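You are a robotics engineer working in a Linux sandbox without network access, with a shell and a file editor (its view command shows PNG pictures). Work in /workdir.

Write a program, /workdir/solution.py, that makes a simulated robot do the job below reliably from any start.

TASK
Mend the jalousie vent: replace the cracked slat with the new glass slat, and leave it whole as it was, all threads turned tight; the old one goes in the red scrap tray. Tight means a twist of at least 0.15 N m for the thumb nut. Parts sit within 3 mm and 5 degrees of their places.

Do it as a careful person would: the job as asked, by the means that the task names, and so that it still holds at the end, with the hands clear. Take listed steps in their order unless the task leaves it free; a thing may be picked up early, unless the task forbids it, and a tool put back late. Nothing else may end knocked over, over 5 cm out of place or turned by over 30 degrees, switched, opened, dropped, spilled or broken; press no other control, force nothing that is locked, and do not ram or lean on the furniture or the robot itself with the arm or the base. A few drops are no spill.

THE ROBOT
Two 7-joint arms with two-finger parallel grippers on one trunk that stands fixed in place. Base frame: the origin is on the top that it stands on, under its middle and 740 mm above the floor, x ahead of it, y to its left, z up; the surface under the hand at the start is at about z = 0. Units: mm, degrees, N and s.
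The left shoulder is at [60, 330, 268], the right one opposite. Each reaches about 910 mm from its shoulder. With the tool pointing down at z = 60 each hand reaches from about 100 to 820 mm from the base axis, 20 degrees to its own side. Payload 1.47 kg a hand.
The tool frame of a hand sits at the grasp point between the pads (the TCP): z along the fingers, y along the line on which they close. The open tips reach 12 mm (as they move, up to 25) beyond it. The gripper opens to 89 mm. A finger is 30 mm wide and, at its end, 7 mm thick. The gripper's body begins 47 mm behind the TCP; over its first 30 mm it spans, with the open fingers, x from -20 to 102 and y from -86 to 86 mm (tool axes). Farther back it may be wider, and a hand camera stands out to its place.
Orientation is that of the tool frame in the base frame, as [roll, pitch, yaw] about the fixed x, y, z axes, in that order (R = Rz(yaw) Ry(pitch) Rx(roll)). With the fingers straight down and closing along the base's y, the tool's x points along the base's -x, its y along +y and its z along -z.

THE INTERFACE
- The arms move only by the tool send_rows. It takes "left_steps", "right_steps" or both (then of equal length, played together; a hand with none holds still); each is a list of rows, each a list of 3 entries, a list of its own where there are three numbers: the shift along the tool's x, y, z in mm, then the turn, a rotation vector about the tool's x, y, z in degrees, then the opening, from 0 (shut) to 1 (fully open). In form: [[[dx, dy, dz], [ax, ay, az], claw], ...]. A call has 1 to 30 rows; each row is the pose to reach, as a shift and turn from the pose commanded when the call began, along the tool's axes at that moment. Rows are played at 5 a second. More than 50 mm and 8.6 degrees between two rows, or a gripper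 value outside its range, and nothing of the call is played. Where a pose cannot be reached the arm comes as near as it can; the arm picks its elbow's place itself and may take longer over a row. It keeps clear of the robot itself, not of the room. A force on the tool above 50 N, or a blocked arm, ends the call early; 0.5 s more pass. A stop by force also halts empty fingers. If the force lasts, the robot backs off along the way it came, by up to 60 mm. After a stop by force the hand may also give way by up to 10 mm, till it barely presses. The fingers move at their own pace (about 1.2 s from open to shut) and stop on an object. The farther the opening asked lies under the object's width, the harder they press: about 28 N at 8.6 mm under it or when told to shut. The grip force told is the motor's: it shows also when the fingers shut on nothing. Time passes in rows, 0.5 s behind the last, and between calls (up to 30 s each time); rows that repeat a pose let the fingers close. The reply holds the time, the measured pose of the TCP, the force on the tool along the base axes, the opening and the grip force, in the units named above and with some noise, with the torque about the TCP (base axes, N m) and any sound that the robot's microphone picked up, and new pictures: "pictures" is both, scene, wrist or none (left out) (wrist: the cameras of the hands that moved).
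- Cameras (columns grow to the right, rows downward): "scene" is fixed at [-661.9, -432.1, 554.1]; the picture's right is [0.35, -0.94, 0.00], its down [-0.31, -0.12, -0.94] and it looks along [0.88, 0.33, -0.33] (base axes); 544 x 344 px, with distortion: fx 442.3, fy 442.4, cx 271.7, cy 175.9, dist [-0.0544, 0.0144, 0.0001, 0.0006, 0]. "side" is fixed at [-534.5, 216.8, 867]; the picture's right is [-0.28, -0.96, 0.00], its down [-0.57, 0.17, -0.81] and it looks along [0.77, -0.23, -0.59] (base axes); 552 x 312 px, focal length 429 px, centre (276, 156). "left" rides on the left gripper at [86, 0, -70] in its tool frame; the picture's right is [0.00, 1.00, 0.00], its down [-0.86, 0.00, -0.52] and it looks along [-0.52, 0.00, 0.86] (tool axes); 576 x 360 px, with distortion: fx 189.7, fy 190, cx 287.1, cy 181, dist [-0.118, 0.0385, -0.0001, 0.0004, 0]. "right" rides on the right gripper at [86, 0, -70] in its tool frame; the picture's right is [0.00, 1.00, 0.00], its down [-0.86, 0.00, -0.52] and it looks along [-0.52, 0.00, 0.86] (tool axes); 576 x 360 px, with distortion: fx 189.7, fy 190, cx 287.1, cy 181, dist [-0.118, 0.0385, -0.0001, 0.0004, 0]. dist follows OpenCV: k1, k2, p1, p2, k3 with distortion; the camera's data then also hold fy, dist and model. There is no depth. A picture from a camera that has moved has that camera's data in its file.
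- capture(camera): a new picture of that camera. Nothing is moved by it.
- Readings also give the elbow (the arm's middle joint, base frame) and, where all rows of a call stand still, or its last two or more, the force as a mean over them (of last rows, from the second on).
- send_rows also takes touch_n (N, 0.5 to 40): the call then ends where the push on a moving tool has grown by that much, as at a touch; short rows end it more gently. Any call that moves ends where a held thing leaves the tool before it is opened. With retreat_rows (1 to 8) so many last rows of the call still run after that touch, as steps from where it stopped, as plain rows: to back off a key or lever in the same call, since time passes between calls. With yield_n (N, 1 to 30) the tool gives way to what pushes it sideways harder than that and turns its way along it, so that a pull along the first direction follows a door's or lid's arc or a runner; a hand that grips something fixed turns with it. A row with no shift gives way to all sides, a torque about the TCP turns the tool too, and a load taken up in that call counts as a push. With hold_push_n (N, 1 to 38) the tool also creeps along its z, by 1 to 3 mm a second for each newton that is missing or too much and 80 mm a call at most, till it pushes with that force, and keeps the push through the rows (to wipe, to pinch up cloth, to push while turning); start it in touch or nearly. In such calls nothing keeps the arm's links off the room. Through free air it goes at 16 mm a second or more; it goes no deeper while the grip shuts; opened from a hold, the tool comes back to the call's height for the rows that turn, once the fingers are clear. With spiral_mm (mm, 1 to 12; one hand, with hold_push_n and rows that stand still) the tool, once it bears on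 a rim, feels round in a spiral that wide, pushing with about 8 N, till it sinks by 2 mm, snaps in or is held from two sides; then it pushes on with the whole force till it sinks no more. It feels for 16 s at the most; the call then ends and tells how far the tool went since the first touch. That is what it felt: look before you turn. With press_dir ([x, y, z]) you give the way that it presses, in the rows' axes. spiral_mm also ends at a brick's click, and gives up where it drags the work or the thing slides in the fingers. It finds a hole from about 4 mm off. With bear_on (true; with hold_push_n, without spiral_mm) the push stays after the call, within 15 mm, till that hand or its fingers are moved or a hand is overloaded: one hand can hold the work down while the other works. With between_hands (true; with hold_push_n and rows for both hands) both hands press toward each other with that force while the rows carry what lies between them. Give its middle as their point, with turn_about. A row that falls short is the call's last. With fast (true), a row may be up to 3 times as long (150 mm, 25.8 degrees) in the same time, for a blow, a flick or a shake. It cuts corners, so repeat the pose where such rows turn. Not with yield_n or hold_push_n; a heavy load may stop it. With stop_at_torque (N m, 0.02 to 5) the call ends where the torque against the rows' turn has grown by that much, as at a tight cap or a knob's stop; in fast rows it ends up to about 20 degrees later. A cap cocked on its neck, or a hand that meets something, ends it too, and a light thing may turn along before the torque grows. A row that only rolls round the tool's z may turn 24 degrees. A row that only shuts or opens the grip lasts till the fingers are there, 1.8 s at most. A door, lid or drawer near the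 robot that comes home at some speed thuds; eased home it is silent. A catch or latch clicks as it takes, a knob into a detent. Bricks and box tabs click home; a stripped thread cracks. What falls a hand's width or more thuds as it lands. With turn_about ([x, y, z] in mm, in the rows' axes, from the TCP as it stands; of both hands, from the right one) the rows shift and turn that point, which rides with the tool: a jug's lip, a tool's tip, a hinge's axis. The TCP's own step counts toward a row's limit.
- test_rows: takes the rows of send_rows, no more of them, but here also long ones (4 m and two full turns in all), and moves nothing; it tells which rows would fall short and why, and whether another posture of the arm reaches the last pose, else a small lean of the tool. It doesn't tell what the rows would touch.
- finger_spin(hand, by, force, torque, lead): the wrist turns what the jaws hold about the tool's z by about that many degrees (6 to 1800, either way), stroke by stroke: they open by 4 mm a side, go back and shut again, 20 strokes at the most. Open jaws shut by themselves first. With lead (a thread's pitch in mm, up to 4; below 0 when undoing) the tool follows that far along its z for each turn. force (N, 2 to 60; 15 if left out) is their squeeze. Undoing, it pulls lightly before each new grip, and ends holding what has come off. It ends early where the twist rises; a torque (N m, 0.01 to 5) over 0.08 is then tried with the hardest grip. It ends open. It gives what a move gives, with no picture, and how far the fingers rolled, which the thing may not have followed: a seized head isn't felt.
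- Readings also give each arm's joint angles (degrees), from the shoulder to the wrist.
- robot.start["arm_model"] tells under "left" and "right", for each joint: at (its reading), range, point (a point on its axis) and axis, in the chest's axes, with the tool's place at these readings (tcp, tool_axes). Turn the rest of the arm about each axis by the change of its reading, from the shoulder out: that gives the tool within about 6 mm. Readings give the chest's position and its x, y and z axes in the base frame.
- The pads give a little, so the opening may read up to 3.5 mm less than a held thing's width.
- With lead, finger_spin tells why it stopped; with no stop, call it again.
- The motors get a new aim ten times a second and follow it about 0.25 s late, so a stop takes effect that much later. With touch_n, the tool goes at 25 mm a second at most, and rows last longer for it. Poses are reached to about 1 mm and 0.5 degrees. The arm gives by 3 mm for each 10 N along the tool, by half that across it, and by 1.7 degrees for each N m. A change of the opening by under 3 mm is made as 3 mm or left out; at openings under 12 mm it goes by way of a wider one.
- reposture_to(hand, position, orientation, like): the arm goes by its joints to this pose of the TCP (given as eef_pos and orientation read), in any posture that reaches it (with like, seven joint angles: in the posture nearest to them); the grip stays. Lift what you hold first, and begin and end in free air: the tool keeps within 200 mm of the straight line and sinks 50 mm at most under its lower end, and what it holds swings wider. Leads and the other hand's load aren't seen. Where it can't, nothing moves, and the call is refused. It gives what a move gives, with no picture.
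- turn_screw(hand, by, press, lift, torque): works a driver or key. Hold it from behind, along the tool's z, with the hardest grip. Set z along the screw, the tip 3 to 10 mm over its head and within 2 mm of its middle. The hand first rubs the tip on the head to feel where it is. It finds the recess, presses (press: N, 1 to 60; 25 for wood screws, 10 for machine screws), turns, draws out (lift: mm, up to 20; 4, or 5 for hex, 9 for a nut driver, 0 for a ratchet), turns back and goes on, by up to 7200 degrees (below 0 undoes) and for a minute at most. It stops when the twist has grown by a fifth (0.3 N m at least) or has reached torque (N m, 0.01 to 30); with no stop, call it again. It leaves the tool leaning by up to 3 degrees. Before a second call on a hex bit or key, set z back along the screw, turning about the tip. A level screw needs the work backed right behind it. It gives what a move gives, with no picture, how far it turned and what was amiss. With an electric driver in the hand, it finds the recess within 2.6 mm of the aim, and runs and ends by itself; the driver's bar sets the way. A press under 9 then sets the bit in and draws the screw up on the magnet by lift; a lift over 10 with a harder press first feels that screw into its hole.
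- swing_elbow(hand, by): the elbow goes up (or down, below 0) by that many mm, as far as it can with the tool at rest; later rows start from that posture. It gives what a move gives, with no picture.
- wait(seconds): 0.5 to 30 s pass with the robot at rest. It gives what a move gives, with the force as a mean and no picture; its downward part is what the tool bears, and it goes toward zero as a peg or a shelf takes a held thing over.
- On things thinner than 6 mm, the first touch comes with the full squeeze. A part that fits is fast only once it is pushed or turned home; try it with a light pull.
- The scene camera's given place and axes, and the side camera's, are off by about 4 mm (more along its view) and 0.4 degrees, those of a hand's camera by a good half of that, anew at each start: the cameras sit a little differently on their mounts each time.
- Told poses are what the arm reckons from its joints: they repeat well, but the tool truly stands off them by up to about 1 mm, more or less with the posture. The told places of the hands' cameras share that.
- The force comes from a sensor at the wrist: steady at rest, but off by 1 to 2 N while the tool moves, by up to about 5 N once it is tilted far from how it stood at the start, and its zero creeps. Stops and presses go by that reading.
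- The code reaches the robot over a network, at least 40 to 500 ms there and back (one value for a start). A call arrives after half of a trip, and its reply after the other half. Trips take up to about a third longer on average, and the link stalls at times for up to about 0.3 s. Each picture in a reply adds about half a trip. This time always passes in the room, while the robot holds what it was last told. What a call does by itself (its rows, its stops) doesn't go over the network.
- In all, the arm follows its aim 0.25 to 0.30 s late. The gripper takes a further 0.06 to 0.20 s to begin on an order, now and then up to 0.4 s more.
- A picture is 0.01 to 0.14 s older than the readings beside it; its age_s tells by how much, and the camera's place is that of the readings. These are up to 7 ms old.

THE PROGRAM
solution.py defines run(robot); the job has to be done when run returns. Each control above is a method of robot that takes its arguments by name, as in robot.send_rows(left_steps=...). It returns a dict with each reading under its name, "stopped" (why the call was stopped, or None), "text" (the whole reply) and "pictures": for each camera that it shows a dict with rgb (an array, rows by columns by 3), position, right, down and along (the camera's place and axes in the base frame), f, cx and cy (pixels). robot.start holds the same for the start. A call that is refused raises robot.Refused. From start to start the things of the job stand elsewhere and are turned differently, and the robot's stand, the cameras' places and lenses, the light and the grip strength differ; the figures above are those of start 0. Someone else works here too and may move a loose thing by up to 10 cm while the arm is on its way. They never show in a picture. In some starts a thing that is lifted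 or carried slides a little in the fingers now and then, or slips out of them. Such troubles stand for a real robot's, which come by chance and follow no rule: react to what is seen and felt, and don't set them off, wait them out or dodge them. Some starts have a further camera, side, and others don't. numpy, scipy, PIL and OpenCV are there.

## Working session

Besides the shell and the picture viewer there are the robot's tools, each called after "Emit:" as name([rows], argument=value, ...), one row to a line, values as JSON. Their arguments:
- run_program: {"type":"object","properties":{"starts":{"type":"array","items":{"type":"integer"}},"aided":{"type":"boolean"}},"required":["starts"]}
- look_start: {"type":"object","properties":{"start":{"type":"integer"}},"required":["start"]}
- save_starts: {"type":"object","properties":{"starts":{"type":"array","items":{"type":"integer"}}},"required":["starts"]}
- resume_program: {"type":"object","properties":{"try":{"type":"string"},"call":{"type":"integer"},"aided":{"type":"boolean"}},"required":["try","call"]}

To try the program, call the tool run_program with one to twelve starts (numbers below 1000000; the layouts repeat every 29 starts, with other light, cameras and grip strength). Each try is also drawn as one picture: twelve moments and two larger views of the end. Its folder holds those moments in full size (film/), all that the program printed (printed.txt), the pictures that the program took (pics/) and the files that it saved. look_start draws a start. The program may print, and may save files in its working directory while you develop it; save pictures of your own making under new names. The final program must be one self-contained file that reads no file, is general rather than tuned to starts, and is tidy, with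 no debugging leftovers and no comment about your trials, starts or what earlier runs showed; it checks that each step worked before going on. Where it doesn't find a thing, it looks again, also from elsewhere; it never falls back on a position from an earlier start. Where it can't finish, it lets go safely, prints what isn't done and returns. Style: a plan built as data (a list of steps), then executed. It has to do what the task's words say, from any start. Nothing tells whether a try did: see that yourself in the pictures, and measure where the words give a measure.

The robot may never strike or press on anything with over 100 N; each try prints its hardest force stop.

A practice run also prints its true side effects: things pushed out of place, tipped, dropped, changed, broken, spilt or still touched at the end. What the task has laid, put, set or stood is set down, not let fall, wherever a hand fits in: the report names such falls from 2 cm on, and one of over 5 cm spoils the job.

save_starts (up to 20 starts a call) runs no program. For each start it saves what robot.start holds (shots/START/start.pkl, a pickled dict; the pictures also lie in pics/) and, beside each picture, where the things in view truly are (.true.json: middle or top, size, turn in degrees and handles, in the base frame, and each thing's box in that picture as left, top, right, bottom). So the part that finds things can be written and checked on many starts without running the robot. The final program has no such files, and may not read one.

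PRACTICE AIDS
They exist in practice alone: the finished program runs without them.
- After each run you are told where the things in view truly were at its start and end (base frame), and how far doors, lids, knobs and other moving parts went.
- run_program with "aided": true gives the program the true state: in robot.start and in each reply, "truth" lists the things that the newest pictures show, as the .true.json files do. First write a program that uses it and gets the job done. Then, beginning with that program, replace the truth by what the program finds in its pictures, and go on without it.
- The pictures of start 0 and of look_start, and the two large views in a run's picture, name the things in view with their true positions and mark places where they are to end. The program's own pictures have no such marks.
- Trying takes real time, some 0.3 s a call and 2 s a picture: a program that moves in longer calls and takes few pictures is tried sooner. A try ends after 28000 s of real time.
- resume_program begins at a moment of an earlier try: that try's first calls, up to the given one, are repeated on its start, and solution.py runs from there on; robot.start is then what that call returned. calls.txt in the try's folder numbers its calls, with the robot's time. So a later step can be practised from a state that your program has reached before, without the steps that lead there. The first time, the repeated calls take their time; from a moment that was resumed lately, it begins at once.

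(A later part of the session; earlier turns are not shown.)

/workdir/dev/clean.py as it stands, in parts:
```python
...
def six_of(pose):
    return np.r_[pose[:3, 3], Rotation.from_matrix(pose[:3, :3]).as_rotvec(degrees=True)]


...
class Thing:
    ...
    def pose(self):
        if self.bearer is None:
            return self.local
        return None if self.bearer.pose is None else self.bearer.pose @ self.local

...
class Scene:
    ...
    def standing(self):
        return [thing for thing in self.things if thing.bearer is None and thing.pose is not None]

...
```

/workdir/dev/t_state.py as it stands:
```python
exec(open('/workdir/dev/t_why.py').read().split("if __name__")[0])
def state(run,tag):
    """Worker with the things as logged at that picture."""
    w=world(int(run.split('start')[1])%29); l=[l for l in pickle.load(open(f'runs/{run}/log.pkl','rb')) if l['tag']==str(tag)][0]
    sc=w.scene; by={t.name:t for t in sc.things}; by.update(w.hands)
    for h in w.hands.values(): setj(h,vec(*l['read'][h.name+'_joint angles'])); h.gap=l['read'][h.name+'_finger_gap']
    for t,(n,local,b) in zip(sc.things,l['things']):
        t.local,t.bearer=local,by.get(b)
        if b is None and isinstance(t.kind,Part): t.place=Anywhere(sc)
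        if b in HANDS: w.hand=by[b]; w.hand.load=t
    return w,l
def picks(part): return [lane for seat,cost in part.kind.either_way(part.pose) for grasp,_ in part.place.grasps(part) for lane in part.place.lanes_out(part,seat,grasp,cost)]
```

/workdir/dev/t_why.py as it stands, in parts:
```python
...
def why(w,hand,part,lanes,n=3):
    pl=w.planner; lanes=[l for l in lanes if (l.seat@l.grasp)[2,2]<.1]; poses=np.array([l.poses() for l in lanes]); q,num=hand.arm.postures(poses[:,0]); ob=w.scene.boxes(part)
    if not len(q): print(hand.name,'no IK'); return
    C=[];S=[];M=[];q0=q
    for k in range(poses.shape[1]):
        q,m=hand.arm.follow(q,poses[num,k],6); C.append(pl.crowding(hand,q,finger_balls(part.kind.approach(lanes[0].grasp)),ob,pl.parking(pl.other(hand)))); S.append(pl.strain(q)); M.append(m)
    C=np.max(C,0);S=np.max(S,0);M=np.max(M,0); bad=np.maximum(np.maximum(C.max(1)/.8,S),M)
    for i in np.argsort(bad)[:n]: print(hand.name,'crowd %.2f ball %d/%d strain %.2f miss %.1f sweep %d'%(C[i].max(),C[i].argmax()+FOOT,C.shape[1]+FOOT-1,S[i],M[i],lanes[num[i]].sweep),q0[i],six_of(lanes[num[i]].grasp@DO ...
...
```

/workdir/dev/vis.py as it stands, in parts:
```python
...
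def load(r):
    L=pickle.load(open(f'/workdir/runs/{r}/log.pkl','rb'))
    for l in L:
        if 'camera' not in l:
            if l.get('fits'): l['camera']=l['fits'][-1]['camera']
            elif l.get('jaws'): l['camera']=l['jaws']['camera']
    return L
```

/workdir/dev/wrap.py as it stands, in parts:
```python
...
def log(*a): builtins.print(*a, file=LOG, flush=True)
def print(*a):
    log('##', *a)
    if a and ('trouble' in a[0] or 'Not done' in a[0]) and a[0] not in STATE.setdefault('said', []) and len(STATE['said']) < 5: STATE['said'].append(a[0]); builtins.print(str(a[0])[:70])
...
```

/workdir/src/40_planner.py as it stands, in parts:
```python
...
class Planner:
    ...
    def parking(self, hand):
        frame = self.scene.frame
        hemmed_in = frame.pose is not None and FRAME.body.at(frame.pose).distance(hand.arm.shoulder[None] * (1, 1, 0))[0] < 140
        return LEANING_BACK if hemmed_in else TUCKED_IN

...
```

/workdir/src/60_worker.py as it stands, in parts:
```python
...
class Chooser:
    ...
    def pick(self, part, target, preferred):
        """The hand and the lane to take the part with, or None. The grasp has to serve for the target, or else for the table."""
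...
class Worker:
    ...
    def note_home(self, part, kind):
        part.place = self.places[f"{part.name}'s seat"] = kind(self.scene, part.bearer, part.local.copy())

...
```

```bash
cd /workdir; cat src/40_planner*
```

```text
# ---------------------------------------------------------------- planning moves

# Balls that cover the camera mast between the arms.
MAST = np.array([(0, 0, 25, 48), (0, 0, 70, 42)] + [(x, 0, 100, 30) for x in (-80, -35, 10, 55)]
                + [(-5 - 0.25 * z, 0, 100 + z, 30) for z in range(40, 600, 45)], float)
ROOMY, TOO_CROWDED, ROOM_IN_TRANSIT = 0.6, 0.8, 55.0
# How far the robot keeps each ball of an arm and its hand from its other parts.
GUARD = np.r_[[22] * len(ARM_BALLS), 6, 6, 9, 9, 22, 14, 5]
# An idle arm is parked with its elbow tucked in, or leaning back if the work is at its foot.
TUCKED_IN, LEANING_BACK = vec(52, 17, -65, 72, 16, 100, -9), vec(46, -13, -38, 94, -8, 96, 8)
# With only its wrist turned from there, its camera looks straight down on the table.
LOOKOUTS = vec(52, 17, -65, 72, 46, 103, -93), vec(52, 17, -65, 72, 38, 122, -131)
# For each joint: the range to keep within, and how far inside of it to stay by choice.
JOINT_LOW, JOINT_HIGH = vec(-150, -105, -150, 38, -150, -80, -142), vec(150, 105, 150, 165, 150, 160, 142)
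JOINT_EASE = vec(50, 30, 70, 25, 60, 30, 15)
# Where the tool may stop on its way: so far above either end, and so much nearer to the shoulder.
LIFTS = (35, 0), (70, 0), (150, 0), (100, 90), (220, 60), (120, -70)


@dataclasses.dataclass
class Lane:
    """The tool's way in to a part's seat. It waits depth mm out along the way, which is given in the seat's frame."""
    seat: np.ndarray
    grasp: np.ndarray
    local_way: np.ndarray
    depth: float
    cost: float = 0.0
    sweep: float = 0.0
    onward: tuple = ()
    joints: np.ndarray = None

    @property
    def way(self):
        return self.seat[:3, :3] @ self.local_way

    def out(self, distance):
        return self.seat @ shift(*self.local_way * distance)

    def tool(self, distance):
        return self.out(distance) @ self.grasp

    def poses(self):
        """The poses that the tool passes: from where it waits to the seat, the ends of its rolls there, and any onward ones."""
        rolls = (-0.25, -0.5, -0.25, 0, 0.25, 0.5) if self.sweep else ()
        return ([self.tool(self.depth * share) for share in (1, 0.5, 0)]
                + [self.tool(0) @ turn(z=self.sweep * share) for share in rolls] + list(self.onward))


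def beyond_balls(points, balls):
    return (spatial.distance.cdist(points.reshape(-1, 3), balls[:, :3]) - balls[:, 3]).min(axis=1).reshape(points.shape[:-1])


def cheapest_chain(count, leg_cost):
    """The chain of stops from number 0 to number 1 that costs least, or None. A leg costs 1 more than leg_cost tells."""
    passed, queue = set(), [(1.0, True, (0,))]
    while queue:
        cost, priced, chain = heapq.heappop(queue)
        if chain[-1] in passed or cost == math.inf:
            continue
        if not priced:
            heapq.heappush(queue, (cost + leg_cost(*chain[-2:]), True, chain))
        elif chain[-1] == 1:
            return chain
        else:
            passed.add(chain[-1])
            for stop in set(range(count)) - passed:
                heapq.heappush(queue, (cost + (stop != 1), False, chain + (stop,)))
    return None


class Planner:
    """Chooses postures and ways that keep the arms clear of the things, the robot and the room."""

    def __init__(self, scene, hands):
        self.scene, self.hands, self.shunned = scene, hands, []
        feet = np.array([hand.arm.shoulder * (1, 1, 0) for hand in hands.values()])
        self.own_ground = np.concatenate([foot + lattice((-47, 47), (-47, 47), 0) for foot in feet]
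                                         + [[hand.pose[:3, 3] * (1, 1, 0)] for hand in hands.values()])
        self.parks = np.concatenate([hand.arm.balls(TUCKED_IN[None])[0, FOREARM:] for hand in hands.values()])
        self.fixed = np.concatenate([MAST] + [np.c_[hand.arm.ball_points, hand.arm.ball_radii][:FOOT] for hand in hands.values()])

    def other(self, hand):
        return self.hands[OTHER[hand.name]]

    def parking(self, hand):
        frame = self.scene.frame
        hemmed_in = frame.pose is not None and FRAME.body.at(frame.pose).distance(hand.arm.shoulder[None] * (1, 1, 0))[0] < 140
        return LEANING_BACK if hemmed_in else TUCKED_IN

    def bulk(self, eye):
        """Boxes that roughly cover the robot, but for the hand that bears the eye."""
        arms = [np.c_[hand.arm.balls(hand.joints[None])[0], hand.arm.ball_radii] for hand in self.hands.values()]
        cubes = [(shift(*ball[:3]), np.full(3, 1.6 * ball[3])) for ball in np.concatenate([MAST] + arms) if math.dist(ball[:3], eye) > 140]
        return sum((gripper_boxes(hand.gap).at(hand.pose) for hand in self.hands.values()), Boxes(cubes))

    def beyond_table(self, points, more=np.zeros((0, 3))):
        """How far the points lie outside the ground that the robot and the things are seen to stand on."""
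        known = np.concatenate([self.own_ground, more] + [carry(thing.pose, thing.kind.skin) for thing in self.scene.standing()])
        sides = spatial.ConvexHull(known[:, :2]).equations
        return (points[..., :2] @ sides[:, :2].T + sides[:, 2]).max(axis=-1)

    def crowding(self, hand, joints, tool_balls, obstacles, other_joints, least_room=0.0):
        """For each posture and each part of the arm: 0 where it has the room that it wants, 1 where it touches.
        The last column tells likewise how far the arm swings out over the table's edge, where a wall or a post may be."""
        arm, other, other_fingers = hand.arm, self.other(hand).arm, finger_balls(self.other(hand).gap)
        tools, links = arm.poses(joints), len(ARM_BALLS)
        points = np.concatenate([arm.balls(joints), carry_each(tools, tool_balls[:, :3])], axis=1)
        radii = np.r_[arm.ball_radii, tool_balls[:, 3]]
        room = np.r_[[40] * links, [15] * len(HAND_BALLS), tool_balls[:, 4]]
        others = np.r_[np.c_[other.balls(other_joints[None])[0], other.ball_radii + 4 * (np.arange(len(GUARD)) >= FOOT)],
                       np.c_[carry(other.poses(other_joints[None])[0], other_fingers[:, :3]), other_fingers[:, 3]]]
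        robot = beyond_balls(points, others)
        robot[:, FOREARM:] = np.minimum(robot[:, FOREARM:], beyond_balls(points[:, FOREARM:], np.c_[arm.ball_points, arm.ball_radii][:FOOT]))
        robot = np.minimum(robot - np.r_[GUARD, [14] * len(tool_balls)], beyond_balls(points, MAST))
        things = np.minimum(points[..., 2] + 3, obstacles.distance(points) - 12 * (np.arange(len(radii)) < links))
        free = np.minimum((robot - radii) / np.maximum(room, least_room / 2.5), (things - radii) / np.maximum(room, least_room))
        beyond, behind = self.beyond_table(points, self.parks), 1.75 * (self.own_ground[:, 0].min() - points[..., 0] + radii - 10)
        beyond = np.c_[(beyond + radii - 10)[:, ELBOW:WRIST], beyond[:, WRIST:] - 10, behind[:, ELBOW:]].max(axis=1)
        return np.maximum(np.c_[1 - free[:, FOOT:], np.tanh(beyond / 85)], 0)

    def strain(self, joints):
        """For each posture: 0 where it is easy, 1 or more where a joint is too near its end or the wrist too straight."""
        near_end = 1 - np.minimum(joints - JOINT_LOW, JOINT_HIGH - joints) / JOINT_EASE
        return np.maximum(np.c_[near_end, 1.3 - np.abs(joints[:, 5]) / 25], 0).max(axis=1)

    def rate(self, hand, lanes, opening, obstacles, other_joints=None):
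        """The lanes that the hand can follow, each in its best posture, the best first."""
        other_joints = self.parking(self.other(hand)) if other_joints is None else other_joints
        lanes = [lane for lane in lanes if (lane.seat @ lane.grasp)[2, 2] < 0.1]
        rated = [lane for k in range(0, len(lanes), 300)
                 for lane in self.rate_some(hand, lanes[k:k + 300], finger_balls(opening), obstacles, other_joints)]
        return sorted(rated, key=lambda lane: lane.cost)

    def rate_some(self, hand, lanes, fingers, obstacles, other_joints):
        poses, sweeps = np.array([lane.poses() for lane in lanes]), np.array([lane.sweep for lane in lanes])
        first, numbers = hand.arm.postures(poses[:, 0])
        joints, costs = first, np.square(first[:, [2, 4]] / 120).sum(axis=1) * 0.3
        for shunned in (posture for whose, posture in self.shunned if whose is hand):
            costs = costs + (1.5 + sweeps[numbers] / 100) * np.exp(-np.abs(first - shunned).mean(axis=1) / 15)
        for k in range(poses.shape[1]):
            if not len(joints):
                return []
            joints, miss = hand.arm.follow(joints, poses[numbers, k], 6)
            crowding, strain = self.crowding(hand, joints, fingers, obstacles, other_joints), self.strain(joints)
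            costs = costs + (3 * crowding[:, :-1].max(axis=1) ** 2 + 5 * crowding[:, -1] ** 2 + 2 * strain ** 2) / poses.shape[1]
            able = (miss < 1) & (crowding.max(axis=1) < TOO_CROWDED) & (strain < 1)
            first, numbers, joints, costs = first[able], numbers[able], joints[able], costs[able]
        best = {numbers[i]: i for i in np.argsort(-costs)}
        return [dataclasses.replace(lanes[k], cost=lanes[k].cost + costs[i], joints=first[i]) for k, i in best.items()]

    def in_reach(self, hand, lane):
        """Whether the arm, as it stands, can follow a lane that has been moved since it was chosen."""
        joints, miss = hand.arm.follow(np.tile(hand.joints, (2, 1)), np.array([lane.tool(lane.depth), lane.tool(0)]), 12)
        return miss.max() < 1 and self.strain(joints).max() < 1.2

    def lifted(self, hand, joints, height, inward):
        """The posture with the tool that much higher and nearer to the shoulder, as far as the arm gets there."""
        pose = hand.arm.poses(joints[None])[0]
        way = height * UP + inward * unit((hand.arm.shoulder - pose[:3, 3]) * (1, 1, 0))
        for share in np.linspace(0.2, 1, 5):
            further, miss = hand.arm.follow(joints[None], shift(*way * share) @ pose, 4)
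            if miss[0] > 1 or self.strain(further)[0] > max(1, self.strain(joints[None])[0]):
                break
            joints = further[0]
        return joints

    def hazard(self, paths):
        """How much harm a part could come to on each path: it is best carried low, and well clear of the vent's opening."""
        over_opening = np.clip(self.scene.within_vent(paths) / 40 + 0.4, 0, 1)
        return paths[..., 2].max(axis=-1) / 100 + 2 * over_opening.mean(axis=-1)

    def route(self, hand, goal, limit):
        """The postures that lead to the goal by sweeps of the joints that keep the crowding under the limit, or None."""
        obstacles, balls = self.scene.obstacles(hand.load), finger_balls(hand.gap)
        if hand.load:
            balls = np.r_[balls, np.pad(carry(hand.load.local, hand.load.kind.skin), ((0, 0), (0, 2)))]

        def crowding_at(joints):
            return self.crowding(hand, np.array(joints), balls, obstacles, self.other(hand).joints, ROOM_IN_TRANSIT)

        @functools.lru_cache(maxsize=None)
        def leg_cost(first, second):
            joints = np.linspace(stops[first], stops[second], 8 + int(np.abs(stops[second] - stops[first]).max() / 2.5))
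            crowding, tools = crowding_at(joints), hand.arm.poses(joints)[:, :3, 3]
            wide = np.linalg.norm(tools - np.linspace(tools[0], tools[-1], len(tools)), axis=1).max() > 170
            low = tools[:, 2].min() < tools[[0, -1], 2].min() - 35
            ends = crowding[[0, -1]]
            blocked = np.any(crowding > np.maximum(limit, ends.max(axis=0) + np.r_[np.full(ends.shape[1] - 1, 0.05), 0.1]))
            fading = np.linalg.norm(tools[:, None] - tools[[0, -1]], axis=2)[..., None] / (3 * ROOM_IN_TRANSIT)
            cost = 10 * np.max(crowding - np.maximum(ends - fading, 0).max(axis=1)) + 2 * (first > 1) * ends[0].max() ** 2
            cost += self.hazard(tools) if hand.load else 0
            return math.inf if wide or low or blocked else cost

        stops, random = [hand.joints, goal], np.random.default_rng(len(self.shunned))
        batches = [[self.lifted(hand, end, *lift) for end in stops for lift in LIFTS] + [TUCKED_IN]]
        for count in (60, 150):
            shares = np.clip(random.uniform(-0.5, 1.5, (count, 1)), 0, 1)
            batches.append(hand.joints + shares * (goal - hand.joints) + random.normal(0, 16, (count, 7)))
        most = np.r_[np.full(crowding_at(stops).shape[1] - 1, limit), max(limit, crowding_at(stops)[:, -1].max() + 0.03)]
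        for batch in map(np.array, batches):
            stops += list(batch[np.all(crowding_at(batch) < most, axis=1) & (self.strain(batch) < max(1, *self.strain(np.array(stops))))])
            chain = cheapest_chain(len(stops), leg_cost)
            if chain:
                return [stops[k] for k in chain[1:]]
        return None

    def sweep(self, hand, goal, splits=3):
        """Sweeps the joints to the goal, in shorter legs if the robot won't do it in one."""
        try:
            hand.repose(hand.arm.poses(goal[None])[0], goal)
        except hand.robot.Refused:
            if not splits:
                raise
            self.sweep(hand, (hand.joints + goal) / 2, splits - 1)
            self.sweep(hand, goal, splits - 1)

    def travel(self, hand, goal):
        """Takes the arm into the goal's posture."""
        if np.abs(goal - hand.joints).max() < 6:
            hand.move(hand.arm.poses(goal[None])[0], pace=10)
            return
        route = self.route(hand, goal, ROOMY) or self.route(hand, goal, TOO_CROWDED)
        if not route:
            self.shunned.append((hand, goal))
            raise Trouble(f"there is no clear way for the {hand.name} arm")
        for joints in route:
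            self.sweep(hand, joints)

    def park(self, hand):
        if hand.parked is not self.parking(hand):
            self.travel(hand, self.parking(hand))
            hand.parked = self.parking(hand)
```

```bash
cd /workdir; cat src/60_worker*| head -330
```

```text
# ---------------------------------------------------------------- choosing hands and grasps

DETOUR, FORK = 20.0, 55.0


class Chooser:
    """Chooses the hand, the grasp and the lane for each leg of a part's way."""

    def __init__(self, scene, planner, table):
        self.scene, self.planner, self.table = scene, planner, table

    def rate(self, hand, part, lanes, **options):
        obstacles, openings = self.scene.obstacles(part), [part.kind.approach(lane.grasp) for lane in lanes]
        rated = [self.planner.rate(hand, [lane for lane, own in zip(lanes, openings) if own == opening], opening, obstacles, **options)
                 for opening in set(openings)]
        return sorted(itertools.chain(*rated), key=lambda lane: lane.cost)

    def puts(self, hand, part, target, grasps):
        """For each of the grasps that serves, by its identity, the best lane into the target."""
        seats = target.seats(hand, part)
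        lanes = [lane for seat, cost in seats for grasp in grasps for lane in target.lanes_in(part, seat, grasp, cost)]
        return {id(lane.grasp): lane for lane in reversed(self.rate(hand, part, lanes))}

    def put(self, hand, part, target):
        return next(iter(self.puts(hand, part, target, [part.grasp]).values()), None)

    def takes(self, part, held, puts):
        """The grasps with which the other hand can take over a part that is held so, each with its cost, the best first."""
        options = []
        for grasp, alike in itertools.product(part.kind.grasps, part.kind.alike):
            room = room_between_grippers(part, held, alike @ grasp)
            if room > 16:
                onward = puts[id(grasp)].cost if id(grasp) in puts else DETOUR
                options.append((onward + max(35 - room, 0) / 8, alike, grasp))
        return sorted(options, key=lambda option: option[0])

    def pick(self, part, target, preferred):
        """The hand and the lane to take the part with, or None. The grasp has to serve for the target, or else for the table."""
        lanes = [lane for seat, cost in part.kind.either_way(part.pose) for grasp, more in part.place.grasps(part)
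                 for lane in part.place.lanes_out(part, seat, grasp, cost + more)]
        picks = {hand: self.rate(hand, part, lanes) for hand in self.planner.hands.values()}
        usual = list(part.kind.grasps) if part.kind is SLAT else []
        puts = {hand: self.puts(hand, part, target, {id(grasp): grasp for grasp in usual + [lane.grasp for lane in own[:25]]}.values())
                for hand, own in picks.items()}
        options = []
        for hand, lane in ((hand, lane) for hand, own in picks.items() for lane in own):
            cost = lane.cost + 0.5 * (hand is not preferred) + abs((lane.grasp @ shift(z=PAD))[0, 3]) / 20 + tilt_of(lane.grasp @ DOWN) / 60
            if id(lane.grasp) in puts[hand]:
                options.append((cost + puts[hand][id(lane.grasp)].cost, hand, lane))
            elif part.kind is SLAT:
                takes = self.takes(part, lane.grasp, puts[self.planner.other(hand)])
                options.append((cost + DETOUR / 2 + (takes[0][0] if takes else 2 * DETOUR), hand, lane))
        if not options:
            return None if target is self.table else self.pick(part, self.table, preferred)
        return min(options, key=lambda option: option[0])[1:]

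    def midair(self, giver, part, taken):
        """Poses for the held part, with their costs, in which each hand comes at it from its own side."""
        own, other = (carry(grasp, (0, 0, -170)) for grasp in (part.grasp, taken))
        middle, left = (part.grasp + taken)[:3, 3] / 2, unit(own - other) * giver.arm.side
        ahead = unit(np.cross(left, (own + other) / 2 - middle))
        meeting = np.eye(4)
        meeting[:3] = np.column_stack([ahead, left, np.cross(ahead, left), middle])
        choices = lattice((300, 390, 480), (-160, -80, 0, 80, 160), (110, 180, 260, 340))
        poses = np.array([flat(x, y, yaw, z) @ turn(y=-lean) @ inverse(meeting)
                          for x, y, z in choices for yaw in (-30, 0, 30) for lean in (0, 35)])
        skins = carry_each(poses, part.kind.skin)
        room = np.minimum(self.scene.obstacles(part).distance(skins), skins[..., 2]).min(axis=1)
        return [(pose, self.planner.hazard(skin) / 2) for pose, skin, free in zip(poses, skins, room) if free > 35]

    def meeting(self, giver, part, target):
        """The lanes of the hand that holds the part out, and of the one that takes it on toward the target."""
        taker, options = self.planner.other(giver), []
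        for onward, alike, grasp in self.takes(part, part.grasp, self.puts(taker, part, target, part.kind.grasps)):
            if options and onward > min(option[0] for option in options) - 2:
                break
            takes = [Lane(seat @ alike, grasp, -grasp[:3, 2], 50.0, cost) for seat, cost in self.midair(giver, part, alike @ grasp)]
            shows = [Lane(take.seat @ inverse(alike), part.grasp, -part.grasp[:3, 2], 50.0, take.cost)
                     for take in self.rate(taker, part, takes)]
            for show in self.rate(giver, part, shows)[:12]:
                takes = self.rate(taker, part, [Lane(show.seat @ alike, grasp, -grasp[:3, 2], 50.0)], other_joints=giver.arm.reach(show))
                options += [(onward + show.cost + take.cost, show, take) for take in takes]
        if not options:
            raise Trouble(f"the {part.name} can't be handed over")
        return min(options, key=lambda option: option[0])[1:]

    def viewpoint(self, hand, spot, lowest):
        """The best lane for the hand to roll its camera round over the spot, or None."""
        inward = unit((hand.arm.shoulder - spot) * (1, 1, 0))
        lanes = [Lane(flat(*(spot + inward * back)[:2], yaw, lowest + more), DOWN, UP, 0.0, (abs(back) + more) / 200, sweep=144)
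                 for back in (-150, -70, 0, 60, 120, 200) for more in (0, 60, 140, 220) for yaw in range(0, 360, 30)]
        return next(iter(self.planner.rate(hand, lanes, hand.opening, self.scene.obstacles())), None)

    def either_hand(self, thing, lanes, opening):
        """The hand that follows one of the lanes to the thing best, and that lane."""
        options = [(hand, lane) for hand in self.planner.hands.values()
                   for lane in self.planner.rate(hand, lanes, opening, self.scene.obstacles(thing))]
        if not options:
            raise Trouble(f"neither hand can get at the {thing.name}")
        return min(options, key=lambda option: option[1].cost)

    def raising(self, leaflet):
        """The hand and the lane that bring the open jaws round the top edge of a toppled leaflet, and swing it up."""
        lanes = []
        for along, skew, roll in itertools.product(range(-180, 181, 15), (-30, 0, 30), (0, 180)):
            def fork(share, back=0.0):
                edge = leaflet.pose @ tipped(-TOPPLED * share) @ BOARD[0] @ shift(along, 138 + back)
                return edge @ turn(x=120 + (skew - 30) * share) @ turn(z=roll)

            swing = tuple(map(fork, np.linspace(0, 1, 11)))
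            lanes.append(Lane(np.eye(4), fork(0, back=60), UP, 100.0, abs(abs(along) - 150) / 100, onward=swing))
        return self.either_hand(leaflet, lanes, FORK)

    def drawing(self, part):
        """The hand and the lane that set the shut fingertips on a part, and draw it to where it has more room."""
        skin, others = carry(part.pose, part.kind.skin), self.scene.obstacles(part)

        def room(points):
            return np.min([others.distance(points), beyond_balls(points, self.planner.fixed), 60 - self.planner.beyond_table(points)])

        ways = [carry(turn(z=yaw), (length, 0, 0)) for yaw in range(0, 360, 15) for length in (25, 50)]
        way = max(ways, key=lambda way: sum(room(skin + way * share) for share in (0.2, 0.6, 1)))
        top, axis = shift(*skin.mean(axis=0)[:2], skin[:, 2].max()), unit(np.cross(UP, way))
        tools = [shift(*unit(way) * off) @ top @ turn(*axis * lean) @ flat(0, 0, yaw, finger_tip(0)) @ DOWN
                 for off in (0, 7) for lean in (0, 12, 24, 36) for yaw in range(0, 360, 20)]
        lanes = [Lane(np.eye(4), tool, UP, 60.0, tilt_of(tool @ DOWN) / 20, onward=(shift(*way) @ tool,)) for tool in tools]
        return self.either_hand(part, lanes, 0.0)


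# ---------------------------------------------------------------- doing the job

SAFE_HEIGHT = 380.0
ATTEMPTS, MOST_STEPS = 14, 44


class Worker:
    """Moves parts from place to place, and puts right what goes amiss on the way."""

    def __init__(self, robot):
        self.robot, self.scene = robot, Scene()
        self.hands = {name: Hand(robot, name) for name in HANDS}
        self.hand = self.hands["right"]
        self.mounts = {name: np.eye(4) for name in robot.start["pictures"] if name not in HANDS}
        self.planner = Planner(self.scene, self.hands)
        self.table = Table(self.scene, self.planner)
        self.choose = Chooser(self.scene, self.planner, self.table)
        self.places = {"table": self.table, "scrap tray": Tray(self.scene, self.scene.tray)}
        for name, kind in (("first nut", Stud), ("second nut", Stud), ("keeper bar", Posts), ("new slat", Holder)):
            self.note_home(self.scene[name], kind)

    def note_home(self, part, kind):
        part.place = self.places[f"{part.name}'s seat"] = kind(self.scene, part.bearer, part.local.copy())

    def change_to(self, hand):
        self.planner.park(self.planner.other(hand))
        self.hand = hand

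    def go_to(self, hand, lane, opening):
        self.change_to(hand)
        hand.set_jaws(opening)
        self.planner.travel(hand, lane.joints)

    def park_both(self):
        try:
            self.planner.park(self.hands["left"])
        except Trouble:
            self.planner.park(self.hands["right"])
        for hand in self.hands.values():
            self.planner.park(hand)

    # Looking around

    def room_views(self):
        return [View(self.robot.capture(camera=name)["pictures"][name], mount) for name, mount in self.mounts.items()]

    def glance(self):
        """The views of all the cameras as they stand."""
        return self.room_views() + [hand.look() for hand in self.hands.values()]

    def onlookers(self):
        """The views from the room and from the idle hand, with what the robot hides in them."""
        views = self.room_views() + [self.planner.other(self.hand).look()]
        for view in views:
            view.hidden_by = self.planner.bulk(view.pose[:3, 3])
        return views

    def overviews(self):
        """Gives ever more views of the table: from the room, from the parked hands and from their lookouts."""
        self.park_both()
        views = self.glance()
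        for posture in LOOKOUTS:
            for hand in self.hands.values():
                self.planner.travel(hand, posture)
                views.append(hand.look())
                self.planner.park(hand)
            yield views

    def watch_leaflet(self):
        """Someone may shift the leaflet, which is tall enough to be in the arms' way."""
        leaflet = self.scene.leaflet
        if leaflet.pose is not None:
            found = self.scene.find(leaflet, self.glance(), leaflet.pose[:2, 3] - 130, leaflet.pose[:2, 3] + 130)
            if found and apart(found.pose, leaflet.pose)[1] < 45:
                leaflet.local = found.pose

    def survey(self):
        if len(self.scene.standing()) == 4:
            return
        for hand in self.hands.values():
            hand.move(raised(hand.pose, max(SAFE_HEIGHT - hand.pose[2, 3], 0)))
        if not any(self.scene.find_all(views) for views in self.overviews()):
            missing = [thing.name for thing in self.scene.things if thing.local is None]
            if missing != ["leaflet"]:
                raise Trouble(f"the {' and the '.join(missing)} can't be found")

    def raise_leaflet(self):
        """Stands the leaflet up if it has toppled over. What it has hidden has to be found anew."""
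        leaflet = self.scene.leaflet
        if leaflet.pose is None or tilt_of(leaflet.pose) < 30:
            return
        hand, lane = self.choose.raising(leaflet)
        self.go_to(hand, lane, FORK)
        for pose in lane.poses()[1:]:
            hand.exit = Exit(-pose[:3, 2], carry(pose, (0, 0, -80)), FORK, hand.force)
            if hand.move(pose, pace=5, touch_n=10):
                raise Trouble("something is in the way")
        leaflet.local = levelled(leaflet.pose @ tipped(-TOPPLED))
        self.get_clear()
        self.park_both()
        if self.scene.find_toppled_leaflet(self.glance()):
            raise Trouble("the leaflet doesn't stay up")
        for thing in (self.scene.frame, self.scene.holder):
            thing.lose()

    def viewpoints(self, spot, height=200):
        """The hands that can look at the spot from close by, each with its lane, the best first."""
        options = [(hand, self.choose.viewpoint(hand, spot, height)) for hand in self.hands.values()]
        options = sorted((option for option in options if option[1]), key=lambda option: option[1].cost)
        if not options:
            raise Trouble("neither hand can get close enough to look")
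        return options

    def look_around(self, hand, lane):
        """Views from three sides."""
        self.go_to(hand, lane, hand.opening)
        views = []
        for roll in (-0.5, 1, -0.5):
            hand.roll(roll * lane.sweep)
            views.append(hand.look())
        return views

    def inspect_vent(self):
        """Measures the vent with each hand, which also shows how its camera sits, and finds the cracked slat."""
        frame, all_views = self.scene.frame, []
        for hand, lane in reversed(self.viewpoints(frame.pose[:3, 3])):
            hand.mount = np.eye(4)
            views = self.look_around(hand, lane)
            self.scene.follow(frame, views[-1:], far=True)
            found = self.scene.measure(frame, levelled(frame.pose), views, ON_TABLE, (10, 6, 3, 2, 2), with_mount=True)
            if found.convincing:
                frame.local, hand.mount = found.pose, found.mount
                for view in views:
                    view.pose = view.told @ hand.mount
                all_views += views
        if not all_views:
            self.find_again(frame)
        self.onlookers()
        slat = self.scene.taped_slat(all_views)
        if not slat:
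            raise Trouble("no slat is seen to be cracked")
        slat.name = "cracked slat"
        for slat in self.scene.slats:
            self.note_home(slat, Clips)

    def find_again(self, thing):
        """For a thing that isn't where it was seen: looks for it all over the table, and has the step begun again."""
        self.get_clear()
        if isinstance(thing.kind, Part):
            thing.lose()
        else:
            close = self.hand.look()
            sightings = (self.scene.find(thing, [close, *views], *WHOLE_TABLE) for views in self.overviews())
            thing.local = next((found.pose for found in sightings if found and apart(found.pose, thing.pose)[0] > 8), thing.local)
        raise Trouble(f"the {thing.name} isn't where it was seen")

    def search_around(self, part, spot, reach, height, views):
        """Adds views from that height over the spot to the earlier ones, and looks for the part in all of them."""
        views += self.look_around(*self.viewpoints(spot, height)[0])
        found = self.scene.measure(self.scene.frame, levelled(self.scene.frame.pose), views, ON_TABLE, (10, 6, 3, 2))
        if found.convincing:
            self.scene.frame.local = found.pose
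        seats = [place.base.pose @ place.seat for place in self.places.values() if place.kind is part.kind]
        return self.scene.find_lost(part, views, spot, reach, seats)

    def recover(self, part):
        """Finds a part that has got away, and notes the seat that it may have fallen into."""
        if part.pose is not None:
            part.lose()
        views = []
        pose = self.search_around(part, (part.last_seen @ part.kind.middle)[:3, 3] * (1, 1, 0.3), 200, 200, views)
        if pose is None:
            sightings = (self.scene.find_lost(part, wide, vec(500, 0, 0), 650) for wide in self.overviews())
            pose, views = next((pose for pose in sightings if pose is not None), None), []
        if pose is not None:
            pose = self.search_around(part, (pose @ part.kind.middle)[:3, 3], 80, 100 + part.kind.size[0] / 4, views)
        if pose is None:
            raise Trouble(f"the {part.name} can't be found")
        seats = ((place, place.holds(part, pose)) for place in self.places.values())
        place, seat = next((option for option in seats if option[1] is not None), (Anywhere(self.scene), pose))
        part.rest(seat, place.base, place)

    # Moving a part

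    def check_grip(self, part, *views):
        """Measures the part in the jaws anew. If it has gone far, its way has to be planned anew."""
        before = part.pose
        self.scene.follow_in_jaws(part, views)
        if np.any(np.greater(apart(before, part.pose), (20, 8))):
            raise Trouble(f"the {part.name} has slid in the fingers")

    def aim(self, place, anchor, lane, far=False):
        """Looks, and moves the lane's seat along with the thing that it lies on."""
        view = self.hand.look()
        if anchor:
            before, seat = anchor.pose, lane.seat
            if not place.follow(self.hand, anchor, view, far):
                self.find_again(anchor)
            lane.seat = anchor.pose @ inverse(before) @ seat
```

```bash
cd /workdir; cat src/60_worker*| tail -n +331; cat dev/t_why.py
```

```text
            if np.any(np.greater(apart(seat, lane.seat), (20, 12) if far else (6, 4))):
                raise Trouble(f"the {anchor.name} has moved")
        if self.hand.load:
            self.check_grip(self.hand.load, view)
            lane.grasp = self.hand.load.grasp
            if far and self.hand.load.kind is SLAT:
                self.onlookers()
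        if not self.planner.in_reach(self.hand, lane):
            raise Trouble("the way in has to be chosen anew")

    def close_in(self, part, place, anchor, lane, distance):
        """Takes the tool down the lane by sight, to that distance from the seat."""
        hand = self.hand
        self.planner.travel(hand, lane.joints)
        self.aim(place, anchor, lane, far=True)
        hand.move(lane.tool(lane.depth))
        hand.exit = Exit(lane.way, hand.pose[:3, 3], part.kind.approach(lane.grasp), hand.force)
        touched = hand.move(lane.tool(distance), pace=4, touch_n=6)
        if anchor:
            if touched:
                raise Trouble("something is in the way")
            self.aim(place, anchor, lane)
            hand.settle(lane.tool(distance))

    def get_clear(self):
        """Backs out of the lane that the hand is in. A part that sticks there is left there."""
        hand = self.hand
        if hand.exit is None:
            return
        way = hand.exit.way
        if not hand.load:
            hand.set_jaws(max(hand.opening, hand.exit.opening))
        for _ in range(4):
            start = hand.pose
            if not hand.move(shift(*way * ((hand.exit.end - start[:3, 3]) @ way)) @ start, pace=4, touch_n=7):
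                hand.exit = None
                return
            drag = hand.exit.force - hand.force
            if drag @ way > 6 or np.linalg.norm(drag) > 5 and apart(start, hand.pose)[0] < 2:
                break
        hand.move(start, pace=2, touch_n=9)
        if hand.load:
            hand.let_go()
        raise Trouble(f"the {hand.name} hand is caught")

    def hindrances(self, part):
        """What has to come off the vent to get at a part that lies by one of its slats, each with the name of its place."""
        seated = [(other, name) for name, place in self.places.items() for other in self.scene.things
                  if other.place is place and other.bearer is self.scene.frame and other is not part]
        skin = carry(part.pose, part.kind.skin)
        gap, slat = min(((SLAT.body.at(other.pose).distance(skin).min(), (other.name, name))
                         for other, name in seated if other.kind is SLAT), default=(math.inf, None))
        return [(other.name, name) for kind in (NUT, BAR) for other, name in seated if other.kind is kind] + [slat] if gap < 30 else []

    def draw_out(self, part):
        hand, lane = self.choose.drawing(part)
        self.go_to(hand, lane, 0.0)
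        hand.exit = Exit(UP, hand.pose[:3, 3], 0.0, hand.force)
        part.lose()
        if hand.move(lane.tool(-20), pace=2.5, touch_n=3):
            goal = lane.onward[0] @ inverse(lane.tool(0)) @ hand.pose
            hand.move(goal, pace=4, hold_push_n=6, press_dir=(-UP @ hand.pose[:3, :3]).tolist())

    def make_room(self, part):
        """For a part that no hand can take: others make way for it in the vent, or else it is drawn into the open."""
        if self.scene.within_vent((part.pose @ part.kind.middle)[:3, 3]) > 0 and self.hindrances(part):
            raise InTheWay(part.name, self.hindrances(part))
        if part.bearer is None and carry(part.pose, part.kind.skin)[:, 2].min() < 8:
            self.draw_out(part)

    def fetch(self, part, target):
        choice = self.choose.pick(part, target, self.hand)
        if not choice:
            self.make_room(part)
            raise Trouble(f"neither hand can take the {part.name} as it lies")
        hand, lane = choice
        self.change_to(hand)
        hand.set_jaws(part.kind.approach(lane.grasp))
        self.close_in(part, part.place, part.bearer or part, lane, 5)
        if hand.move(lane.tool(0), pace=2, touch_n=5):
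            hand.move(shift(*lane.way * 1.5) @ hand.pose)
        part.place.free(hand, part, lane)
        self.get_clear()

    def hand_over(self, part, target):
        giver, taker = self.hand, self.planner.other(self.hand)
        giver.tries += 1
        show, take = self.choose.meeting(giver, part, target)
        self.planner.travel(giver, giver.arm.reach(show))
        taker.set_jaws(part.kind.approach(take.grasp))
        self.planner.travel(taker, take.joints)
        try:
            self.check_grip(part, giver.look(taker), taker.look(giver))
            take.seat = part.pose @ inverse(show.seat) @ take.seat
            taker.settle(take.tool(take.depth))
            if taker.move(take.tool(0), pace=3, touch_n=5):
                raise Trouble(f"the {taker.name} hand doesn't get round the {part.name}")
            taker.settle(take.tool(0))
            taker.set_jaws(part.kind.squeeze(take.grasp))
            if not taker.feels(part, take.grasp):
                raise Trouble(f"the {taker.name} hand has missed the {part.name}")
            giver.let_go()
            taker.take(part, take.seat, take.grasp)
            self.hand = taker
        finally:
            empty = self.planner.other(self.hand)
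            empty.set_jaws(max(empty.opening, part.kind.approach(take.grasp)))
            empty.move(empty.pose @ shift(z=-take.depth), pace=5)
            self.planner.park(empty)

    def deliver(self, part, target):
        """Puts the held part in the target, if need be with the other hand. If it won't go in as it is held, it is set down."""
        self.scene.follow_in_jaws(part, [self.hand.look()])
        if self.hand.tries >= TRIES_WITH_ONE_GRIP and target is not self.table:
            self.set_down()
            raise Trouble(f"the {part.name} has to be taken anew")
        for _ in range(3):
            lane = self.choose.put(self.hand, part, target)
            if lane or part.kind is not SLAT:
                break
            self.hand_over(part, target)
        if not lane:
            self.hand.tries = TRIES_WITH_ONE_GRIP
            raise Trouble(f"the {part.name} can't be put there as it is held")
        self.hand.tries += 1
        self.close_in(part, target, target.base, lane, target.near)
        target.enter(self.hand, part, lane)
        self.get_clear()
        if part.place is target and target.shows(part, self.hand.look()):
            return
        self.recover(part)
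        if part.place is not target and not target.will_do(part):
            raise Trouble(f"the {part.name} doesn't lie as it should")

    def move_part(self, part, target):
        part, target = self.scene[part], self.places[target]
        self.watch_leaflet()
        if self.hand.load is not part:
            if part.pose is None or isinstance(part.place, Anywhere):
                self.recover(part)
            if target.will_do(part):
                return
            self.fetch(part, target)
        self.deliver(part, target)

    def set_down(self):
        if self.hand.load:
            self.deliver(self.hand.load, self.table)

    def let_down(self):
        """Lowers what the hand still holds onto whatever is under it, and lets go."""
        hand = self.hand
        if hand.load:
            hand.exit = Exit(UP, hand.pose[:3, 3], 0.0, hand.force)
            if not hand.move(raised(hand.pose, -hand.pose[2, 3]), pace=4, touch_n=3):
                raise Trouble(f"nothing bears the {hand.load.name}")
            hand.let_go()
            self.get_clear()

    def attempt(self, action, *arguments):
        """Does the action, and if it meets with trouble, again in other postures. Tells whether it got done."""
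        self.planner.shunned.clear()
        for _ in range(ATTEMPTS):
            try:
                self.get_clear()
                action(self, *arguments)
                return True
            except (Trouble, self.robot.Refused) as trouble:
                print(f"  trouble: {trouble}")
                self.planner.shunned.append((self.hand, self.hand.joints))
        return False


PLAN = [
    ("find the vent, the new slat and the scrap tray", Worker.survey),
    ("stand the leaflet up, should it have toppled", Worker.raise_leaflet),
    ("find what was hidden", Worker.survey),
    ("find the cracked slat", Worker.inspect_vent),
    ("undo the first thumb nut", Worker.move_part, "first nut", "table"),
    ("undo the second thumb nut", Worker.move_part, "second nut", "table"),
    ("take the keeper bar off", Worker.move_part, "keeper bar", "table"),
    ("lay the cracked slat in the scrap tray", Worker.move_part, "cracked slat", "scrap tray"),
    ("fit the new slat", Worker.move_part, "new slat", "cracked slat's seat"),
    ("put the keeper bar back", Worker.move_part, "keeper bar", "keeper bar's seat"),
    ("tighten the first thumb nut", Worker.move_part, "first nut", "first nut's seat"),
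    ("tighten the second thumb nut", Worker.move_part, "second nut", "second nut's seat"),
]


def detour(step, part, hindrances):
    """The steps that lay the hindrances aside, do the step and put them back. A nut waits on the table till they are back."""
    def aside(name):
        return f"lay the {name} aside", Worker.move_part, name, "table"

    clearing = [aside(name) for name, _ in hindrances]
    restoring = [(f"put the {name} back", Worker.move_part, name, place) for name, place in reversed(hindrances)]
    return clearing + ([aside(part)] + restoring + [step] if len(hindrances) > 1 else [step] + restoring)


def run(robot):
    worker, steps = Worker(robot), list(PLAN)
    for _ in range(MOST_STEPS):
        words, *step = steps[0]
        print(words)
        try:
            if not worker.attempt(*step):
                break
            del steps[0]
        except InTheWay as blocked:
            steps[:1] = detour(steps[0], *blocked.args)
        if not steps:
            break
    undone = [words for words, *_ in steps]
    if not (worker.attempt(Worker.set_down) or worker.attempt(Worker.let_down)):
        undone.append("let go")
    if not worker.attempt(Worker.park_both):
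        undone.append("take the hands clear")
    print(f"Not done: {'; '.join(undone)}." if undone else "The vent is mended.")
exec(open('/workdir/dev/t_plan.py').read().split('def one')[0])
np.set_printoptions(precision=0)
def why(w,hand,part,lanes,n=3):
    pl=w.planner; lanes=[l for l in lanes if (l.seat@l.grasp)[2,2]<.1]; poses=np.array([l.poses() for l in lanes]); q,num=hand.arm.postures(poses[:,0]); ob=w.scene.boxes(part)
    if not len(q): print(hand.name,'no IK'); return
    C=[];S=[];M=[];q0=q
    for k in range(poses.shape[1]):
        q,m=hand.arm.follow(q,poses[num,k],6); C.append(pl.crowding(hand,q,finger_balls(part.kind.approach(lanes[0].grasp)),ob,pl.parking(pl.other(hand)))); S.append(pl.strain(q)); M.append(m)
    C=np.max(C,0);S=np.max(S,0);M=np.max(M,0); bad=np.maximum(np.maximum(C.max(1)/.8,S),M)
    for i in np.argsort(bad)[:n]: print(hand.name,'crowd %.2f ball %d/%d strain %.2f miss %.1f sweep %d'%(C[i].max(),C[i].argmax()+FOOT,C.shape[1]+FOOT-1,S[i],M[i],lanes[num[i]].sweep),q0[i],six_of(lanes[num[i]].grasp@DOWN)[[0,4]])
if __name__=='__main__':
  for a in sys.argv[1:]:
    s,name=a.split(':'); w=world(int(s)); part=w.scene[name]; print(a,part.pose[:3,3])
    if name=='cracked slat':
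        for n in ('first nut','second nut','keeper bar'): w.scene[n].rest(None)
    lanes=[lane for seat,cost in part.kind.either_way(part.pose) for grasp,_ in part.place.grasps(part) for lane in part.place.lanes_out(part,seat,grasp,cost)]
    for h in w.hands.values(): why(w,h,part,lanes,2)
```

```bash
cd /workdir; cat > /tmp/d193.py <<'E'
exec(open('/workdir/dev/t_state.py').read())
L=pickle.load(open('runs/028_start193/log.pkl','rb')); print([l['tag'] for l in L][-30:])
w,l=state('028_start193',L[-1]['tag'])
part=w.scene['first nut']
w.note_home(part,Stud) if False else None
print(part.pose[:3,3], type(part.place).__name__)
for h in w.hands.values():
    print(h.name, w.planner.parking(h))
    why(w,h,part,picks(part),3)
print(w.choose.pick(part,w.table,w.hands['right']))
for t in w.scene.standing(): print(t.name, six_of(t.pose))
E
python /tmp/d193.py; cat dev/t_plan.py; sed -n 1,200p src/50_places.py | grep -n "class \|def " 
```

```text
['63', '64', '65', '66', '67', '68', '69', '70', '71', '72', '73', '74', '75', '76', '77', '78', '79', '80', '81', '82', '83', '84', '85', '86', '87', '88', '89', '90', '91', '92']
[240. 349.  92.] Stud
left [ 46. -13. -38.  94.  -8.  96.   8.]
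left crowd 1.00 ball 43/43 strain 1.49 miss 0.0 sweep 48 [ 138.   75. -149.  170.   30.   84.  127.] [0. 0.]
left crowd 1.00 ball 43/43 strain 1.49 miss 0.0 sweep 48 [ 138.   75. -149.  170.   30.   84.   97.] [0. 0.]
left crowd 1.00 ball 43/43 strain 1.49 miss 0.0 sweep 48 [-150.   75.  149.  170.  -30.   84.  128.] [0. 0.]
right [ 52.  17. -65.  72.  16. 100.  -9.]
right crowd 0.81 ball 24/43 strain 1.06 miss 0.0 sweep 96 [ 75.  59.  -0.  37.   0.  84. -89.] [0. 0.]
right crowd 0.81 ball 24/43 strain 1.06 miss 0.0 sweep 48 [ 75.  59.  -0.  37.   0.  84. -89.] [0. 0.]
right crowd 0.78 ball 24/43 strain 1.06 miss 0.0 sweep 96 [ 75.  59.  -0.  37.   0.  84. -59.] [0. 0.]
None
vent [274. 209.   0.   0.   0. -76.]
scrap tray [ 290. -232.    0.    0.    0.   76.]
leaflet [617. 180.   0.  -0.  -0. -90.]
slat holder [257. 513.   0.   0.   0.  54.]
import sys,pickle,time,os
os.environ['OMP_NUM_THREADS']='1'; os.environ['OPENBLAS_NUM_THREADS']='1'
sys.path.insert(0,'/workdir'); os.chdir('/workdir')
from lay2 import truth
exec(open('/workdir/dev/clean.py').read())
np.set_printoptions(precision=0,suppress=True,linewidth=200)
class R:
    class Refused(Exception): pass
def world(s):
    r=R(); r.start=pickle.load(open(f'shots/{s}/start.pkl','rb')); w=Worker(r); t=truth(s)
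    g=lambda n:[flat(*x.get('centre',x.get('top'))[:2],x['yaw']) for x in t if x['name']==n and (n!='glass slat' or x['tilt']<10)][0]
    sc=w.scene; sc.frame.local=g('jalousie frame'); sc.tray.local=g('red scrap tray'); sc.holder.local=g('glass slat'); sc.leaflet.local=g('leaflet') if s!=18 else None
    sc.slats[2].name='cracked slat'; [w.note_home(x,Clips) for x in sc.slats]; return w
def setj(h,q): h.joints=q; h.pose=h.arm.poses(q[None])[0]
def one(s):
    w=world(s); out=[]; t0=time.process_time(); legs=[0]
    near=[999,999]
    def repose(self,pose,joints):
        J=np.linspace(self.joints,joints,50); b=finger_balls(self.gap)[:,:4]
        if self.load: b=np.r_[b,np.pad(carry(self.load.local,self.load.kind.skin),((0,0),(0,1)))]
        P=np.concatenate([self.arm.balls(J),carry_each(self.arm.poses(J),b[:,:3])],1); R=np.r_[self.arm.ball_radii,b[:,3]]
        if w.scene.leaflet.pose is not None: near[0]=min(near[0],(Boxes([BOARD]).at(w.scene.leaflet.pose).distance(P)-R)[:,FOOT:].min())
        near[1]=min(near[1],(w.scene.boxes(self.load,w.scene.leaflet).distance(P)-R)[8:-8,FOOT:].min())
        setj(self,joints); self.parked=False; legs[0]+=1
    def move(self,goal,**k): setj(self,self.arm.follow(self.joints[None],goal,12)[0][0]); self.parked=False
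    Hand.repose=repose; Hand.move=move
    words=''
    try:
        for h in w.hands.values():
            for k in range(8): h.move(raised(h.pose,max(380-h.pose[2,3],0)/(8-k)))
        w.park_both()
        for hand,lane in reversed(w.viewpoints(w.scene.frame.pose[:3,3])): w.change_to(hand); w.planner.travel(hand,lane.joints); out.append('v%.1f'%lane.cost)
        for words,act,*a in [p for p in PLAN if len(p)>2]:
            part,target=w.scene[a[0]],w.places[a[1]]
            hand,lane=w.choose.pick(part,target,w.hand); w.change_to(hand); hand.gap=part.kind.approach(lane.grasp)
            w.planner.travel(hand,lane.joints)
            part.rest(hand.pose@inverse(lane.grasp),hand); hand.load=part; hand.gap=part.kind.width(lane.grasp)
            if lane.sweep: hand.move(hand.pose@turn(z=-lane.sweep/4)); hand.move(hand.pose@turn(z=-lane.sweep/4))
            for _ in range(3):
                put=w.choose.put(hand,part,target)
                if put: break
                show,take=w.choose.meeting(hand,part,target); w.planner.travel(hand,hand.arm.reach(show)); t=w.planner.other(hand); t.gap=18; w.planner.travel(t,take.joints)
                for k in (30,15,0): t.move(take.tool(k))
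                hand.load=None; t.take(part,take.seat,take.grasp); t.gap=6; hand.gap=18; hand.move(hand.pose@shift(z=-50)); w.hand=t; w.planner.park(hand)
                out.append('OVER%s%s%.1f,%.1f'%(six_of(show.grasp@DOWN)[[0,4]],six_of(take.grasp@DOWN)[[0,4]],show.cost,take.cost)); hand=t
            for k in range(6):
                try: w.planner.travel(hand,put.joints); break
                except Trouble:
                    if k==5: raise
                    out.append('retry'); put=w.choose.put(hand,part,target)
            w.planner.shunned.clear()
            hand.load=None; part.rest(put.seat,target.base,target); hand.gap=part.kind.approach(put.grasp)
            g=six_of(lane.grasp@DOWN); extra=''
            if isinstance(target,Tray): extra+='b%d'%np.degrees(np.arccos(abs(put.seat[2,2])))
            if lane.sweep or put.sweep: extra='s%d'%(lane.sweep or put.sweep) if (lane.sweep or put.sweep)!=240 else ''
            out.append('%s%.0f/%.0f%s'%(hand.name[0].upper(),lane.cost,put.cost,extra))
        w.park_both()
    except (Trouble,IndexError,AttributeError,TypeError) as e: out.append('FAIL '+words+': '+str(e))
    return '%2d %2.0fs %d n%.0f/%.0f '%(s,time.process_time()-t0,legs[0],*near)+' '.join(out)
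if __name__=='__main__':
    from multiprocessing import Pool
    for r in Pool(2).imap(one,[int(a) for a in sys.argv[1:]] or range(29)): print(r,flush=True)
5:class Place:
9:    def __init__(self, scene, base=None, seat=None):
12:    def seats(self, hand, part):
16:    def grasps(self, part):
21:    def way(self):
24:    def lanes_in(self, part, seat, grasp, cost=0.0):
27:    def lanes_out(self, part, seat, grasp, cost):
30:    def follow(self, hand, anchor, view, far):
33:    def height(self, part, lane):
36:    def lower(self, hand, lane, height, pace=1.5, touch=3.0):
40:    def expect_seated(self, part, lane, within):
44:    def free(self, hand, part, lane):
50:    def enter(self, hand, part, lane):
57:    def shows(self, part, view):
62:    def will_do(self, part):
66:    def holds(self, part, pose):
78:class Holder(Place):
82:    def lanes_out(self, part, seat, grasp, cost):
85:    def follow(self, hand, anchor, view, far):
93:class Anywhere(Place):
96:    def lanes_out(self, part, seat, grasp, cost):
104:    def ways_out(self, part, seat, grasp, cost):
117:    def follow(self, hand, anchor, view, far):
122:class Ground(Place):
125:    def will_do(self, part):
128:    def lay_down(self, hand, part, lane, place=None, seat=None):
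137:class Table(Ground):
140:    def __init__(self, scene, planner):
144:    def seats(self, hand, part):
162:    def lanes_in(self, part, seat, grasp, cost=0.0):
175:    def lanes_out(self, part, seat, grasp, cost):
178:    def expect_seated(self, part, lane, within):
183:    def enter(self, hand, part, lane):
190:    def shows(self, part, view):
193:    def will_do(self, part):
197:    def holds(self, part, pose):
```

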